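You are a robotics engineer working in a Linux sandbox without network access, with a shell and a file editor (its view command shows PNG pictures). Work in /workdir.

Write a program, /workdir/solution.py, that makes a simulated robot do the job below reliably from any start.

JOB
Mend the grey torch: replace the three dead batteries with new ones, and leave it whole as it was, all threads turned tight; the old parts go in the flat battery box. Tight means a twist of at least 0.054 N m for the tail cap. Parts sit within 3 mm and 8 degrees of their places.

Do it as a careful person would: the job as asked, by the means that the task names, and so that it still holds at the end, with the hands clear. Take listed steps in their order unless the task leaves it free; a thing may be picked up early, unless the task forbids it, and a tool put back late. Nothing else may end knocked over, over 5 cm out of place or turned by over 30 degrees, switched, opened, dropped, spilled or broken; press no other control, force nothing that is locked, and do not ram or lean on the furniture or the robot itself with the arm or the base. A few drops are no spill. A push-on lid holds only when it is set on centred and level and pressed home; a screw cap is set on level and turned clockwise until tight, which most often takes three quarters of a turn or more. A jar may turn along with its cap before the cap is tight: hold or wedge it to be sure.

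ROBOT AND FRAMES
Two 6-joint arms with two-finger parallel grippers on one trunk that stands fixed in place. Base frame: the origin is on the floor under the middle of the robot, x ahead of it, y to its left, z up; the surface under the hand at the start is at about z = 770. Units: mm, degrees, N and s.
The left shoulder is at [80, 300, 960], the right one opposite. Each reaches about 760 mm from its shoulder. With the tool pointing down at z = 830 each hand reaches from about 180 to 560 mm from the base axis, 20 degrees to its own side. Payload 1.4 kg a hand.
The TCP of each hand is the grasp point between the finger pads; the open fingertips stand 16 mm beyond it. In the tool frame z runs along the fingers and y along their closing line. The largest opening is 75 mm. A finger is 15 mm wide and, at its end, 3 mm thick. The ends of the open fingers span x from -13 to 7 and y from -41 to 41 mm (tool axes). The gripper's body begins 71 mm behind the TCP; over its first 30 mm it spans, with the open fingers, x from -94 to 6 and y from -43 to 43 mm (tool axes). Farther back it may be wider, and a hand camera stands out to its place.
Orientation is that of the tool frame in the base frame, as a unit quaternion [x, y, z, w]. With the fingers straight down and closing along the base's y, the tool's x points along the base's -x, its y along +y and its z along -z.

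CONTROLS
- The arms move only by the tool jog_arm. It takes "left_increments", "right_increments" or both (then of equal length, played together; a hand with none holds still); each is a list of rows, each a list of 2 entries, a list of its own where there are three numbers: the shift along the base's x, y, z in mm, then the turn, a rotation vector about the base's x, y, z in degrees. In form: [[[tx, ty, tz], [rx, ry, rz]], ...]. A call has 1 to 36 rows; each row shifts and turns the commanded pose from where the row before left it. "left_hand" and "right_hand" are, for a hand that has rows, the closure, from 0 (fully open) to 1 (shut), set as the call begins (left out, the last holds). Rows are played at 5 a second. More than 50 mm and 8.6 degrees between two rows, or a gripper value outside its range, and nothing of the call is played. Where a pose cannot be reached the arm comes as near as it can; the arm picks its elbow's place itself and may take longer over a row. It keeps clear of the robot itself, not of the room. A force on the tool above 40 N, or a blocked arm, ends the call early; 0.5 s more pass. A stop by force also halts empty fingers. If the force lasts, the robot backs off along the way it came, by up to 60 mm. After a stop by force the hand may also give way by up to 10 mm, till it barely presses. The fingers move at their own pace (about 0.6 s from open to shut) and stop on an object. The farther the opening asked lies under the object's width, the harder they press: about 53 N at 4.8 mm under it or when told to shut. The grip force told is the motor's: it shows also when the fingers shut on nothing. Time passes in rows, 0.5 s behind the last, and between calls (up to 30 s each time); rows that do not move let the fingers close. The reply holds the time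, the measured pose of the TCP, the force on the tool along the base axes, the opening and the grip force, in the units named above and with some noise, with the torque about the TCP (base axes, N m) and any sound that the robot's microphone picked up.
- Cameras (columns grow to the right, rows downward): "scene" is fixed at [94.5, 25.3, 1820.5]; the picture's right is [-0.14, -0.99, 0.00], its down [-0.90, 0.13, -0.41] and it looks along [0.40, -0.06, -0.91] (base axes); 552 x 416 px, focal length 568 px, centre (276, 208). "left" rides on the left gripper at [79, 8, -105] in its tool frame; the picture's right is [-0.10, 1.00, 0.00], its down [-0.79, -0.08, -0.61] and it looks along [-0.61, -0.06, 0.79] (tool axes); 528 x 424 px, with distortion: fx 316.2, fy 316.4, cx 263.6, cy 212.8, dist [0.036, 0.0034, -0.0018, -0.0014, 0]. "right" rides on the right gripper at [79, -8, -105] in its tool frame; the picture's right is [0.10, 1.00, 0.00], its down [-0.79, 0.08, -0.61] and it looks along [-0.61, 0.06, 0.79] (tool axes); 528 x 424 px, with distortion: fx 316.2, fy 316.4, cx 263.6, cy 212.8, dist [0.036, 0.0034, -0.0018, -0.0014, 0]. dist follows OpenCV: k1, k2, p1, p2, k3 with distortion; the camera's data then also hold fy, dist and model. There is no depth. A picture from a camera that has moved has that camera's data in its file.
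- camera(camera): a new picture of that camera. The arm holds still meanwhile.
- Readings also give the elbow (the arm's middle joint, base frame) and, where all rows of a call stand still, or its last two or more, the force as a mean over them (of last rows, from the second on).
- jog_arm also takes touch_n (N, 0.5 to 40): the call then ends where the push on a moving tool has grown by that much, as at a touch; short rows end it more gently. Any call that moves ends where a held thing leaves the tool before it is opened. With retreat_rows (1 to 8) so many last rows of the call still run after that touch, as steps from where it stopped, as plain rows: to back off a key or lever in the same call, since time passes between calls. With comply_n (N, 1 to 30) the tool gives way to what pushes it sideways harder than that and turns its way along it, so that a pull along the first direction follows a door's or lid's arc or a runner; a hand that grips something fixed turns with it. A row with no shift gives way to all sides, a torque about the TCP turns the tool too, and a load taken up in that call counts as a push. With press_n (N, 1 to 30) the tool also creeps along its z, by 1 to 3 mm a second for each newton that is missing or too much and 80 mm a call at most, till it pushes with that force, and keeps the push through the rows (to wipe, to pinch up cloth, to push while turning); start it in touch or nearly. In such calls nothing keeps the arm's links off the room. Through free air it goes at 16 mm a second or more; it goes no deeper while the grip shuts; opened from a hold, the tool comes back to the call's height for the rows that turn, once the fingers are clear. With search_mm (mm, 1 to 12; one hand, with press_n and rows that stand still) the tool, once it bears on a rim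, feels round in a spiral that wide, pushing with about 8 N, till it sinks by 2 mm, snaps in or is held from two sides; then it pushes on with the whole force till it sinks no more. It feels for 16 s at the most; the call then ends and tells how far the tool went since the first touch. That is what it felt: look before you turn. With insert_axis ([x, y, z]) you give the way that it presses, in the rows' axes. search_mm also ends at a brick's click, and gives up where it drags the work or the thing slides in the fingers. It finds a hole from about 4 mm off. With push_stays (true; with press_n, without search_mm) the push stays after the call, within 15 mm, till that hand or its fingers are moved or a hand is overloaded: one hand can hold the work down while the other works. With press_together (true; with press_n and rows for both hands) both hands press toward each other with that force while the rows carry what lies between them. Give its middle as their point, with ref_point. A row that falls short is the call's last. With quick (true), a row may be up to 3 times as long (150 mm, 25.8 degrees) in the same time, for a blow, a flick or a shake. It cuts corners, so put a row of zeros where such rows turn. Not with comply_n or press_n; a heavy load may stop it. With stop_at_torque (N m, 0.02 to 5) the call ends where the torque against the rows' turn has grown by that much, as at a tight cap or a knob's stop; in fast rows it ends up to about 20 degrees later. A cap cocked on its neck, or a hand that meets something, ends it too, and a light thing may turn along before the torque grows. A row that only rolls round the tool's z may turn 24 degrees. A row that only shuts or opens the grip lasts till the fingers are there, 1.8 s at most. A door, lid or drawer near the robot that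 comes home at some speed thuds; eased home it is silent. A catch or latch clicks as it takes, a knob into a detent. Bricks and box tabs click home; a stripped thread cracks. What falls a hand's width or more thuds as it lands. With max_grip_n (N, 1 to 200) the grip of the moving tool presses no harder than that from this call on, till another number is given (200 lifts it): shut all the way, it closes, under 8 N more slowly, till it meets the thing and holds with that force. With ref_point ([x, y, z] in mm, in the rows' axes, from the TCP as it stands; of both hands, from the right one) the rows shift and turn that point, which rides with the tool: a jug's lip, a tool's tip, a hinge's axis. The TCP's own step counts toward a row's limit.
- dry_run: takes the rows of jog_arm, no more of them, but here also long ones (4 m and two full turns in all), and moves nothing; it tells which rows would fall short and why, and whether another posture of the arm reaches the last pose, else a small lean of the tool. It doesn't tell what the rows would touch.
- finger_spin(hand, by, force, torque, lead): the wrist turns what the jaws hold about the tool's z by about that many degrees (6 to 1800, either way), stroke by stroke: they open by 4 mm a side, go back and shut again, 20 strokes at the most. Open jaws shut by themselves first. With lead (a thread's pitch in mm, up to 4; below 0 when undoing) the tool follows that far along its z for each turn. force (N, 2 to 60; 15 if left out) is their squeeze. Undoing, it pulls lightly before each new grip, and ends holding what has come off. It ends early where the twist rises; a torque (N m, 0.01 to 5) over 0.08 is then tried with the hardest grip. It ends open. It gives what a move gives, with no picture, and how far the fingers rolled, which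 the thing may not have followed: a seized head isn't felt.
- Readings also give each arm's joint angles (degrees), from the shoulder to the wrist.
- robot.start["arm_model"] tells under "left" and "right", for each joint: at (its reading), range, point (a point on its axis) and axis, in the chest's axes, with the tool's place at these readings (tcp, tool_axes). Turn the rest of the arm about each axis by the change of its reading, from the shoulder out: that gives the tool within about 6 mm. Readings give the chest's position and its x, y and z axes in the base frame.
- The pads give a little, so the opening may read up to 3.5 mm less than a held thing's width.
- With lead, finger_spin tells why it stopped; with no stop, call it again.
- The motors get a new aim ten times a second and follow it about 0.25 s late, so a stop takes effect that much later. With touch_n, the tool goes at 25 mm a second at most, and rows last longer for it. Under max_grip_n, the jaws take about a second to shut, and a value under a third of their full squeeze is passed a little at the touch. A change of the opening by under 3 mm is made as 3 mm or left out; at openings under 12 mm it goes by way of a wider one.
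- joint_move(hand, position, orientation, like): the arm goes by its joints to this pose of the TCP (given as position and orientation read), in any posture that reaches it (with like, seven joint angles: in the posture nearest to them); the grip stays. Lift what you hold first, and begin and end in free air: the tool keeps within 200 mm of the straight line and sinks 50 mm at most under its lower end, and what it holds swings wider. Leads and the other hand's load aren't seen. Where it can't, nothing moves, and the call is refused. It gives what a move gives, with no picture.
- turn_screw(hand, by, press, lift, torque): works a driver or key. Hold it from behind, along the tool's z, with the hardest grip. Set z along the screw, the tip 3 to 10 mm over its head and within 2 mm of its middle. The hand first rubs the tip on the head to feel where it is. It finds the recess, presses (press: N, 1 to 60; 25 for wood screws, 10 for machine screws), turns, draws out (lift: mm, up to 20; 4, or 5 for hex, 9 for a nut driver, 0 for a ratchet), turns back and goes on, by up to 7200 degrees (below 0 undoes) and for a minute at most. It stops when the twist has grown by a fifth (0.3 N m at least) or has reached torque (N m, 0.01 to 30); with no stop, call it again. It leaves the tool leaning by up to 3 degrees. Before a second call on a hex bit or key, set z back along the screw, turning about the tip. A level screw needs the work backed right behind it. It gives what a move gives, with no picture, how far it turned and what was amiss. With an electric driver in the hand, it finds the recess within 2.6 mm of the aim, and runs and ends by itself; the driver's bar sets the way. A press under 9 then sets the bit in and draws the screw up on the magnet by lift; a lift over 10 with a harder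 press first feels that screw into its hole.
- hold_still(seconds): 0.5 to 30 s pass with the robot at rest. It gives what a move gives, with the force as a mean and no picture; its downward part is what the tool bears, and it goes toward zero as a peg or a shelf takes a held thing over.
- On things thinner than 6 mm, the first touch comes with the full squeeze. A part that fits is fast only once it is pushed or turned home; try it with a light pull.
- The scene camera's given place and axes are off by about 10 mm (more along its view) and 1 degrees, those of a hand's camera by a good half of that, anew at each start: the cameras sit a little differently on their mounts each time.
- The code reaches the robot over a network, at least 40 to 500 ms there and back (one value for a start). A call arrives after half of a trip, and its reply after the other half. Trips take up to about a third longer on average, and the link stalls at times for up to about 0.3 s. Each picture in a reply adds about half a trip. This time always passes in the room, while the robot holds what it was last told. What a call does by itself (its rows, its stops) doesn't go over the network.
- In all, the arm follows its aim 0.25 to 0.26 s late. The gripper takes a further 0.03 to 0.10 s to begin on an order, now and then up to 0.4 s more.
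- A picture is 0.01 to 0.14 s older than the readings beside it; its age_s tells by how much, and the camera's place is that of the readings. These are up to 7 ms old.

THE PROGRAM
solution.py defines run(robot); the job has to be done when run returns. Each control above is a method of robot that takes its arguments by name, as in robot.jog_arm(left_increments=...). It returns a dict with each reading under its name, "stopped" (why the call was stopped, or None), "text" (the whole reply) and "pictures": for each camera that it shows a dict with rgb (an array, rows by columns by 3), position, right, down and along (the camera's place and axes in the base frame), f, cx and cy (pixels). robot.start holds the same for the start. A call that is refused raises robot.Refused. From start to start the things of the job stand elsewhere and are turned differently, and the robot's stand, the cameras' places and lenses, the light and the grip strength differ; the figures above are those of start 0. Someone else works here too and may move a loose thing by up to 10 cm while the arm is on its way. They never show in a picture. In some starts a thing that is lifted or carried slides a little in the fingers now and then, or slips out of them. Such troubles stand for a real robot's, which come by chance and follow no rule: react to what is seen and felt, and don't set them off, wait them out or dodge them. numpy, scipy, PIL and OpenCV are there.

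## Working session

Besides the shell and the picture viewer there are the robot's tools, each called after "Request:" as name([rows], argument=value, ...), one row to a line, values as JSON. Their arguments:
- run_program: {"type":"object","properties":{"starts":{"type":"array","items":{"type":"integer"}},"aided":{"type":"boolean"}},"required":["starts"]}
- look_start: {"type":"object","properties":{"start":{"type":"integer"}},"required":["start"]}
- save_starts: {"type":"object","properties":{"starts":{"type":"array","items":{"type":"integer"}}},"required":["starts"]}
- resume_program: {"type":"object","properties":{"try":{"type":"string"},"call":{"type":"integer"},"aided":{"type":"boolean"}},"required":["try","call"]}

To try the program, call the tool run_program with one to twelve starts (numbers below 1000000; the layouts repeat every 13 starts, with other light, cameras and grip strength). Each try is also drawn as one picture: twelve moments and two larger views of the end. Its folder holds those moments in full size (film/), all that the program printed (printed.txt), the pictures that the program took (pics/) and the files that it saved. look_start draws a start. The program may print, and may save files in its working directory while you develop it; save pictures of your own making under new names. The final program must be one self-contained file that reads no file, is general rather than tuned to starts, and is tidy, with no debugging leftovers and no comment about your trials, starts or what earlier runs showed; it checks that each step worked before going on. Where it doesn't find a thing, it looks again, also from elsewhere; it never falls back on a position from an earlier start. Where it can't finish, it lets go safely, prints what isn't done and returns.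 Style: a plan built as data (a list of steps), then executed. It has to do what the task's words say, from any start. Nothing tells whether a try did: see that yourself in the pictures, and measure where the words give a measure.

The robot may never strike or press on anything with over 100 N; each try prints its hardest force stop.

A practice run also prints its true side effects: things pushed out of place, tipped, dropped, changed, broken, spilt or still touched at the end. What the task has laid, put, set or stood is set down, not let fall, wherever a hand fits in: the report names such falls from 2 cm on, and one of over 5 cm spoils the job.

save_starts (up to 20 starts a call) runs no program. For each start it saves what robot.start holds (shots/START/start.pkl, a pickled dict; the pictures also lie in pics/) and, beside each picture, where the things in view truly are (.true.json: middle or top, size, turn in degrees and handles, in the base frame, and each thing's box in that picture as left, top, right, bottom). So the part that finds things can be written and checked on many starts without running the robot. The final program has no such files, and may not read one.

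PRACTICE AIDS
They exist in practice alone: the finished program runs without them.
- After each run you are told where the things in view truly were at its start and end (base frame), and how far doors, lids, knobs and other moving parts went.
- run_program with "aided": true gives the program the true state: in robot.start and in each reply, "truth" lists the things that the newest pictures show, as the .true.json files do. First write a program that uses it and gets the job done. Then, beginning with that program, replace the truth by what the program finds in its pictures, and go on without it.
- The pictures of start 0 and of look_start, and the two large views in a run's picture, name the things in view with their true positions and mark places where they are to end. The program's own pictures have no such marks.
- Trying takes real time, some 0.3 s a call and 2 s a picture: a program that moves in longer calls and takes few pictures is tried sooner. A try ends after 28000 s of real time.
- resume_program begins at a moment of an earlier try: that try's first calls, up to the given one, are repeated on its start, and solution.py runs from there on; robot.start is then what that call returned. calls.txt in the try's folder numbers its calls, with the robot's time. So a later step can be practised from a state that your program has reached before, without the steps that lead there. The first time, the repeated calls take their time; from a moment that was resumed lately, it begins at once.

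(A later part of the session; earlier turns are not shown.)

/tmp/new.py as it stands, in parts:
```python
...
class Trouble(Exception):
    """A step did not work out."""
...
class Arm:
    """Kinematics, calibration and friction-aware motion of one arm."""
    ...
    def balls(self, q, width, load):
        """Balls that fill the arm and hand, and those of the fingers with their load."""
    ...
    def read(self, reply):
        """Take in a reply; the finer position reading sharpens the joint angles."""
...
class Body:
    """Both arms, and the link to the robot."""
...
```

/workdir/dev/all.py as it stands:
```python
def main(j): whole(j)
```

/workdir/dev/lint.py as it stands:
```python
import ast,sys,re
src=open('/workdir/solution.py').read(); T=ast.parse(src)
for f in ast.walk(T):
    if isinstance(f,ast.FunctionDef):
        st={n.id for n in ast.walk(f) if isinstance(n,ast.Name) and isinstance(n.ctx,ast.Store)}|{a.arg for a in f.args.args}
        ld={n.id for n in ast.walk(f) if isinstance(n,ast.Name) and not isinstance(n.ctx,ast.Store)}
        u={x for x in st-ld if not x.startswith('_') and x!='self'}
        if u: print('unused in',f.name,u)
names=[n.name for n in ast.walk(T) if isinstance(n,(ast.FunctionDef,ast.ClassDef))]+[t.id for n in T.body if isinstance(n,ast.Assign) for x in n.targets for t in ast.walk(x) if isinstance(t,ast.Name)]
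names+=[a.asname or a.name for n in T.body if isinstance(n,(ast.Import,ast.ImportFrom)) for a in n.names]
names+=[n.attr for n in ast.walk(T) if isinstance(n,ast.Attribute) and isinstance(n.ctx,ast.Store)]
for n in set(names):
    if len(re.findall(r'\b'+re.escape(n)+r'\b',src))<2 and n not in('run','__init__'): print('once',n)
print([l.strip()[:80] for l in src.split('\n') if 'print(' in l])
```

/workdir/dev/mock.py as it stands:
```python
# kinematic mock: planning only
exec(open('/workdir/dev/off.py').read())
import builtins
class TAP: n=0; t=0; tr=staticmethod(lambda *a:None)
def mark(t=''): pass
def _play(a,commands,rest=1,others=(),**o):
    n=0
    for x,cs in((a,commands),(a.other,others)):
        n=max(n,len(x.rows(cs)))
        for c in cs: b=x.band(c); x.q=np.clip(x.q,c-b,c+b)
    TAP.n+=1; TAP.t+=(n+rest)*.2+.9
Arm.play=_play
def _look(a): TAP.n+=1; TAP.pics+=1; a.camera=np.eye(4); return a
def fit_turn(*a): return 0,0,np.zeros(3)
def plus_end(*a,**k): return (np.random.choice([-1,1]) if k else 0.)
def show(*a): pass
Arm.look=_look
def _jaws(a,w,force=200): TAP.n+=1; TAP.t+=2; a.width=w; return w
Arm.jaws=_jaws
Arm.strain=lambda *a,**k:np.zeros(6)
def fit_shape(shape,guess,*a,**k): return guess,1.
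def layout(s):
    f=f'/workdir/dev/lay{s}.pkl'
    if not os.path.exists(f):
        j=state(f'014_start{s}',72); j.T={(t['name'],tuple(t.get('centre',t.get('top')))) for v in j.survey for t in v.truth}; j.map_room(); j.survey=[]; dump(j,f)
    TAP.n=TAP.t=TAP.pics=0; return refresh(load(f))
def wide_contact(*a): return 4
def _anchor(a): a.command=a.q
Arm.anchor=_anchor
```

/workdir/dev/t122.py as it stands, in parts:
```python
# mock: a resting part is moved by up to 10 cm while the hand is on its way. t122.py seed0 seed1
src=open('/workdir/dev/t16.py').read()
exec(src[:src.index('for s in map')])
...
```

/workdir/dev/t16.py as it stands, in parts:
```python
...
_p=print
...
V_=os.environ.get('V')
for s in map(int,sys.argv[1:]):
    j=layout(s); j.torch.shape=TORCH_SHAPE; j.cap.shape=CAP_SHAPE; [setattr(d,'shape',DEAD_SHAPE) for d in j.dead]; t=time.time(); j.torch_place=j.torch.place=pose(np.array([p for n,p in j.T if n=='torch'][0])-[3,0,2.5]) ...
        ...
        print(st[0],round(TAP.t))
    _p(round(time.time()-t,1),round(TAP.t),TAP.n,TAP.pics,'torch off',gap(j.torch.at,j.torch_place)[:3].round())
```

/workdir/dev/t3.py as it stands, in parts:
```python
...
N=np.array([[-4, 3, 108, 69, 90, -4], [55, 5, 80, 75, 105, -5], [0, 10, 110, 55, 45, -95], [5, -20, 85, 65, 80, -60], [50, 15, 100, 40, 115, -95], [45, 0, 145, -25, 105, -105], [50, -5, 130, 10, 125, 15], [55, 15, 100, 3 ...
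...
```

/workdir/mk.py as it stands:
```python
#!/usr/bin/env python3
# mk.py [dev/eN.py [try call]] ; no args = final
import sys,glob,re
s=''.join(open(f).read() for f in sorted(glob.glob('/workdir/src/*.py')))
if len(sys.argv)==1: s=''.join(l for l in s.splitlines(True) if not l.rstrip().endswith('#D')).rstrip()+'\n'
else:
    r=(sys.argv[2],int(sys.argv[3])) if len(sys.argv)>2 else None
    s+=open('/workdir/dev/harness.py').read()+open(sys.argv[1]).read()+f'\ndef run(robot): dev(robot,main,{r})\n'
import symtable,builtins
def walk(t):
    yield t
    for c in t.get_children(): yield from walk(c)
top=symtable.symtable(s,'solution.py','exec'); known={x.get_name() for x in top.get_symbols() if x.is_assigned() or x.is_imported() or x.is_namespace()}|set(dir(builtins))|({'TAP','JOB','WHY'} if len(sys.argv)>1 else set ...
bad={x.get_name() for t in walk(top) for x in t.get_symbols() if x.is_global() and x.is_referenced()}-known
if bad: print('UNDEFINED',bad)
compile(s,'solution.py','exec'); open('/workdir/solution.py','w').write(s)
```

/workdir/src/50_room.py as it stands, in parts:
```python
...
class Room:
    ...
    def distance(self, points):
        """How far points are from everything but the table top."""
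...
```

```bash
cd /workdir; export OMP_NUM_THREADS=1 OPENBLAS_NUM_THREADS=1; ./mk.py dev/all.py; cat > dev/t128.py <<'E'
# mock: every set-down is blocked in its first settle; also logs the least room to clutter in mid-way
src=open('/workdir/dev/t16.py').read()
exec(src[:src.index('for s in map')])
_se=Arm.settle; N=[0]
def settle(a,goal,within,tries=10):
    if tries==5 and within==1.5:
        N[0]+=1; raise Trouble('blocked')
    return _se(a,goal,within,tries)
Arm.settle=settle
_tr=Body.travel; _fo=Arm.follow; LOG=[]; IN=[None]
def travel(s,arm,goal):
    IN[0]=s
    try: _tr(s,arm,goal)
    finally: IN[0]=None
def follow(a,path,rest=1):
    if IN[0] is not None and len(path)>6:
        body,_=a.balls(np.array(path),a.width,a.load)
        d=(IN[0].room.distance(body[...,:3])-body[...,3]).min(-1); LOG.append((d[2:-2].min(),len(path)))
    return _fo(a,path,rest)
Body.travel=travel; Arm.follow=follow
print=lambda *a,**k: _p(*a,**k) if ':' in str(a[0]) and 'TROUBLE' not in str(a[0]) else None
exec(src[src.index('for s in map'):].replace("    _p(round(time","    L=np.array(LOG); LOG.clear(); _p('layout',s,'blocks',N[0],'travels',len(L),'rows',L[:,1].sum(),'mid room',np.sort(L[:,0])[:6].round(),'under 22:',(L[:,0]<22).sum())\n    _p(round(time"))
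E
(timeout 500 python3 dev/t128.py 0 1 2 3 4 5 > /tmp/m1.txt 2>&1 &) ; timeout 500 python3 dev/t128.py 6 7 9 10 11 > /tmp/m2.txt 2>&1; sleep 45; cat /tmp/m1.txt /tmp/m2.txt | cut -c1-200
```

```text
layout 0 blocks 9 travels 82 rows 1702.0 mid room [33. 33. 36. 37. 39. 39.] under 22: 0
39.3 1148 610 200 torch off [ 0. -1.  7.]
layout 1 blocks 18 travels 84 rows 1610.0 mid room [-1. 16. 20. 23. 25. 26.] under 22: 3
38.0 1117 604 200 torch off [-0.  0.  7.]
layout 2 blocks 27 travels 80 rows 1540.0 mid room [13. 22. 22. 28. 29. 30.] under 22: 2
41.8 1119 606 200 torch off [-0. -0.  7.]
layout 3 blocks 36 travels 76 rows 1418.0 mid room [21. 23. 25. 27. 29. 31.] under 22: 1
39.7 1088 604 200 torch off [-0. -0.  7.]
layout 4 blocks 45 travels 84 rows 1642.0 mid room [15. 21. 26. 30. 30. 31.] under 22: 2
37.0 1128 605 200 torch off [ 1. -0.  7.]
layout 5 blocks 54 travels 83 rows 1637.0 mid room [17. 28. 33. 34. 34. 35.] under 22: 1
38.4 1131 608 200 torch off [0. 0. 7.]
layout 6 blocks 9 travels 87 rows 1703.0 mid room [16. 29. 30. 31. 31. 32.] under 22: 1
38.3 1146 608 200 torch off [-0.  0.  7.]
layout 7 blocks 18 travels 78 rows 1637.0 mid room [21. 27. 27. 29. 30. 30.] under 22: 1
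40.2 1137 603 200 torch off [ 0. -0.  7.]
layout 9 blocks 27 travels 84 rows 1688.0 mid room [23. 26. 29. 29. 30. 31.] under 22: 0
35.6 1135 603 200 torch off [-1.  1.  7.]
layout 10 blocks 36 travels 87 rows 1624.0 mid room [20. 21. 24. 26. 26. 27.] under 22: 2
36.2 1123 608 200 torch off [-0. -1.  7.]
layout 11 blocks 45 travels 84 rows 1581.0 mid room [18. 24. 25. 31. 31. 31.] under 22: 1
39.4 1110 605 200 torch off [-0.  0.  7.]
```

```bash
cd /workdir; export OMP_NUM_THREADS=1 OPENBLAS_NUM_THREADS=1; sed 's/LOG.append((d\[2:-2\].min(),len(path)))/LOG.append((d[2:-2].min(),len(path))); d[2:-2].min()<18 and _p("   low",a.side,TAP.n,[f.name for f in traceback.extract_stack()][-6:-2],d.round(),body[d.argmin()][(IN[0].room.distance(body[d.argmin()][:,:3])-body[d.argmin()][:,3]).argmin()].round())/' dev/t128.py > dev/t129.py; (python3 dev/t129.py 1 > /tmp/m1.txt 2>&1 &); python3 dev/t129.py 2 > /tmp/m2.txt 2>&1; sleep 4; cat /tmp/m1.txt /tmp/m2.txt | cut -c1-330; head -12 dev/off.py
```

```text
   low right 23 ['strokes', 'present_tail', 'meet', 'travel'] [32. 40. 40. 32. 16. 16. 16.] [ 406. -120.  838.   10.]
layout 1 blocks 9 travels 78 rows 1485.0 mid room [16. 23. 25. 25. 25. 33.] under 22: 1
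35.4 1097 601 200 torch off [ 0. -0.  7.]
   low left 132 ['fetch_cell', 'put_down', 'set_down', 'travel'] [ 50.  62.  75.  82.  81.  78.  78.  68.  59.  51.  44.  39.  36.  35.  36.  39.  44.  51.  60.  69.  80.  91. 103. 115. 123. 121. 121. 103.  85.  68.  52.  37.  16.  16.  16.] [173. 480. 844.  23.]
   low left 236 ['fetch_cell', 'pick', 'close_in', 'travel'] [ 40.  40.  46.  53.  62.  71.  82.  93. 104. 116. 129. 129. 116. 103.  92.  81.  71.  63.  55.  48.  42.  36.  31.  26.  21.  17.  13.  13.  13.] [199. 102. 844.  38.]
layout 2 blocks 9 travels 85 rows 1638.0 mid room [13. 16. 22. 23. 23. 23.] under 22: 2
38.4 1130 605 200 torch off [0. 0. 7.]
# offline access to the solution's source
import glob,pickle,sys,time,os,json
exec(''.join(open(f).read() for f in sorted(glob.glob('/workdir/src/*.py'))))
np.set_printoptions(precision=2,suppress=True,linewidth=200)
def oldviews(d):
    log=pickle.load(open(f'/workdir/runs/{d}/log.pkl','rb')); st=log[0][2]; A={h:Arm(None,st,h) for h in('left','right')}; V=[]
    for n,kw,r in log:
        if 'left_position' in r:
            for a in A.values(): a.read(r)
        if n=='camera' and kw['camera']!='scene': V.append(View(r['pictures'][kw['camera']],A[kw['camera']]))
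    return list(A.values()),V
exec(open('/workdir/dev/harness.py').read())
```

```bash
cd /workdir; ls; ./mk.py; python3 dev/lint.py; awk 'length>100' solution.py; wc -l solution.py; diff <(cat final_058.py) solution.py
```

```text
__pycache__
dev
final_053.py
final_057.py
final_058.py
fv.py
lg
mk.py
mk.sh
mont.py
pics
runs
shots
sm
solution.py
src
src_044
src_045
src_047
src_049
src_049b
src_050
src_051
src_052
src_053
src_057
src_058
start0
sv.py
v
unused in reddish {'light'}
unused in bright_red {'yellow', 'light'}
unused in motley {'red', 'yellow'}
unused in olive {'yellow'}
unused in power_symbol {'yellow'}
['print(f"The tail cap stops at a twist of {twists[-1]:.2f} N m.")', 'print(f"{name}: {trouble}")', 'print("Not done:", "; ".join(name for name, _, _ in plan))', 'print("The torch is mended, and its dead cells are in the flat battery box.")']
2645 solution.py
1056a1057,1063
> def motley(light, red, yellow):
>     """Patches of any colour that are full of edges."""
>     steps = cv2.morphologyEx(cv2.GaussianBlur(light, (0, 0), 1), cv2.MORPH_GRADIENT, None)
>     disc = cv2.getStructuringElement(cv2.MORPH_ELLIPSE, (21, 21))
>     return cv2.morphologyEx(np.uint8(steps > 0.2), cv2.MORPH_CLOSE, disc)
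> 
> 
1472d1478
<             room = self.clearance({arm: path, arm.other: arm.other.true_q})
1474,1475c1480,1483
<             return (keeps(room, ample, 0.7 * way) and keeps(arm.margin(path), 3, 0.05 * way)
<                     and np.diff(way).max() < 15)
---
>             return (np.diff(way).max() < 15 and keeps(arm.margin(path), 3, 0.05 * way)
>                     and keeps(self.clearance({arm: path}), ample, 0.7 * way)
>                     and keeps(self.clearance({arm: path, arm.other: arm.other.true_q}),
>                               min(ample, 22), 0.7 * way))
1481a1490
>         direct = sorted(paths, key=len)
1490,1491c1499,1500
<         free = (path for ample in (22, 6) for path in (map(mouth_up, paths) if spills else paths)
<                 if is_free(path, ample))
---
>         free = (path for ample, some in ((32, direct), (22, paths), (6, paths))
>                 for path in (map(mouth_up, some) if spills else some) if is_free(path, ample))
1514c1523,1525
<             return (shortfall(gaps(arm.inverse(tool)), 45, 60) + self.room.peril(tool[:, :3, 3])
---
>             q = arm.inverse(tool)
>             return (shortfall(gaps(q), 45, 60) + shortfall(self.clearance({arm: q}), 0, 50)
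>                     + self.room.peril(tool[:, :3, 3])
1592,1595c1603,1611
<         for where, match in sightings(views, thing.likeness, (length, 2 * shape.radius),
<                                       top + shape.radius, allowed, 2):
<             guesses += [(back(frame(where[:3, 3], way * where[:3, 0], EZ),
<                               (shape.low + shape.high) / 2), match) for way in (1, -1)]
---
>         size, height, rolls = (length, 2 * shape.radius), top + shape.radius, [0]
>         patches = sightings(views, thing.likeness, size, height, allowed, 2)
>         if shape.fins and len(shape.rods) < 2 + len(SLOTS):    # an empty, black slot rolls upward
>             patches += sightings(views, motley, size, height,
>                                  allowed & (self.room.leeway(MAP) > 8), 2)
>             rolls = SLOTS
>         for (where, match), way, roll in itertools.product(patches, (1, -1), rolls):
>             lying = frame(where[:3, 3], way * where[:3, 0], EZ) @ twirl(roll)
>             guesses.append((back(lying, (shape.low + shape.high) / 2), match))
1801,1802c1817,1824
<         arm.go(raised(goal, 5), 1.5, pace=8)
<         arm.settle(raised(goal, 0.5), 0.8, tries=5)
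---
>         try:
>             arm.go(raised(goal, 5), pace=8)
>             for height, within in (5, 1.5), (0.5, 0.8):
>                 arm.settle(raised(goal, height), within, tries=5)
>         except Trouble:
>             if arm.width < arm.held_width - 5 or norm((goal - arm.at)[:3, 3]) > 13:
>                 raise
>             arm.anchor()                       # it has met the table a little early
```

```bash
cd /workdir; cp solution.py final_060.py; rm -rf src_060; cp -r src src_060; python3 -c "import ast;ast.parse(open('solution.py').read())"; grep -n "open(\|#D\|pickle\|truth" solution.py | head
```

```text
(no output)
```

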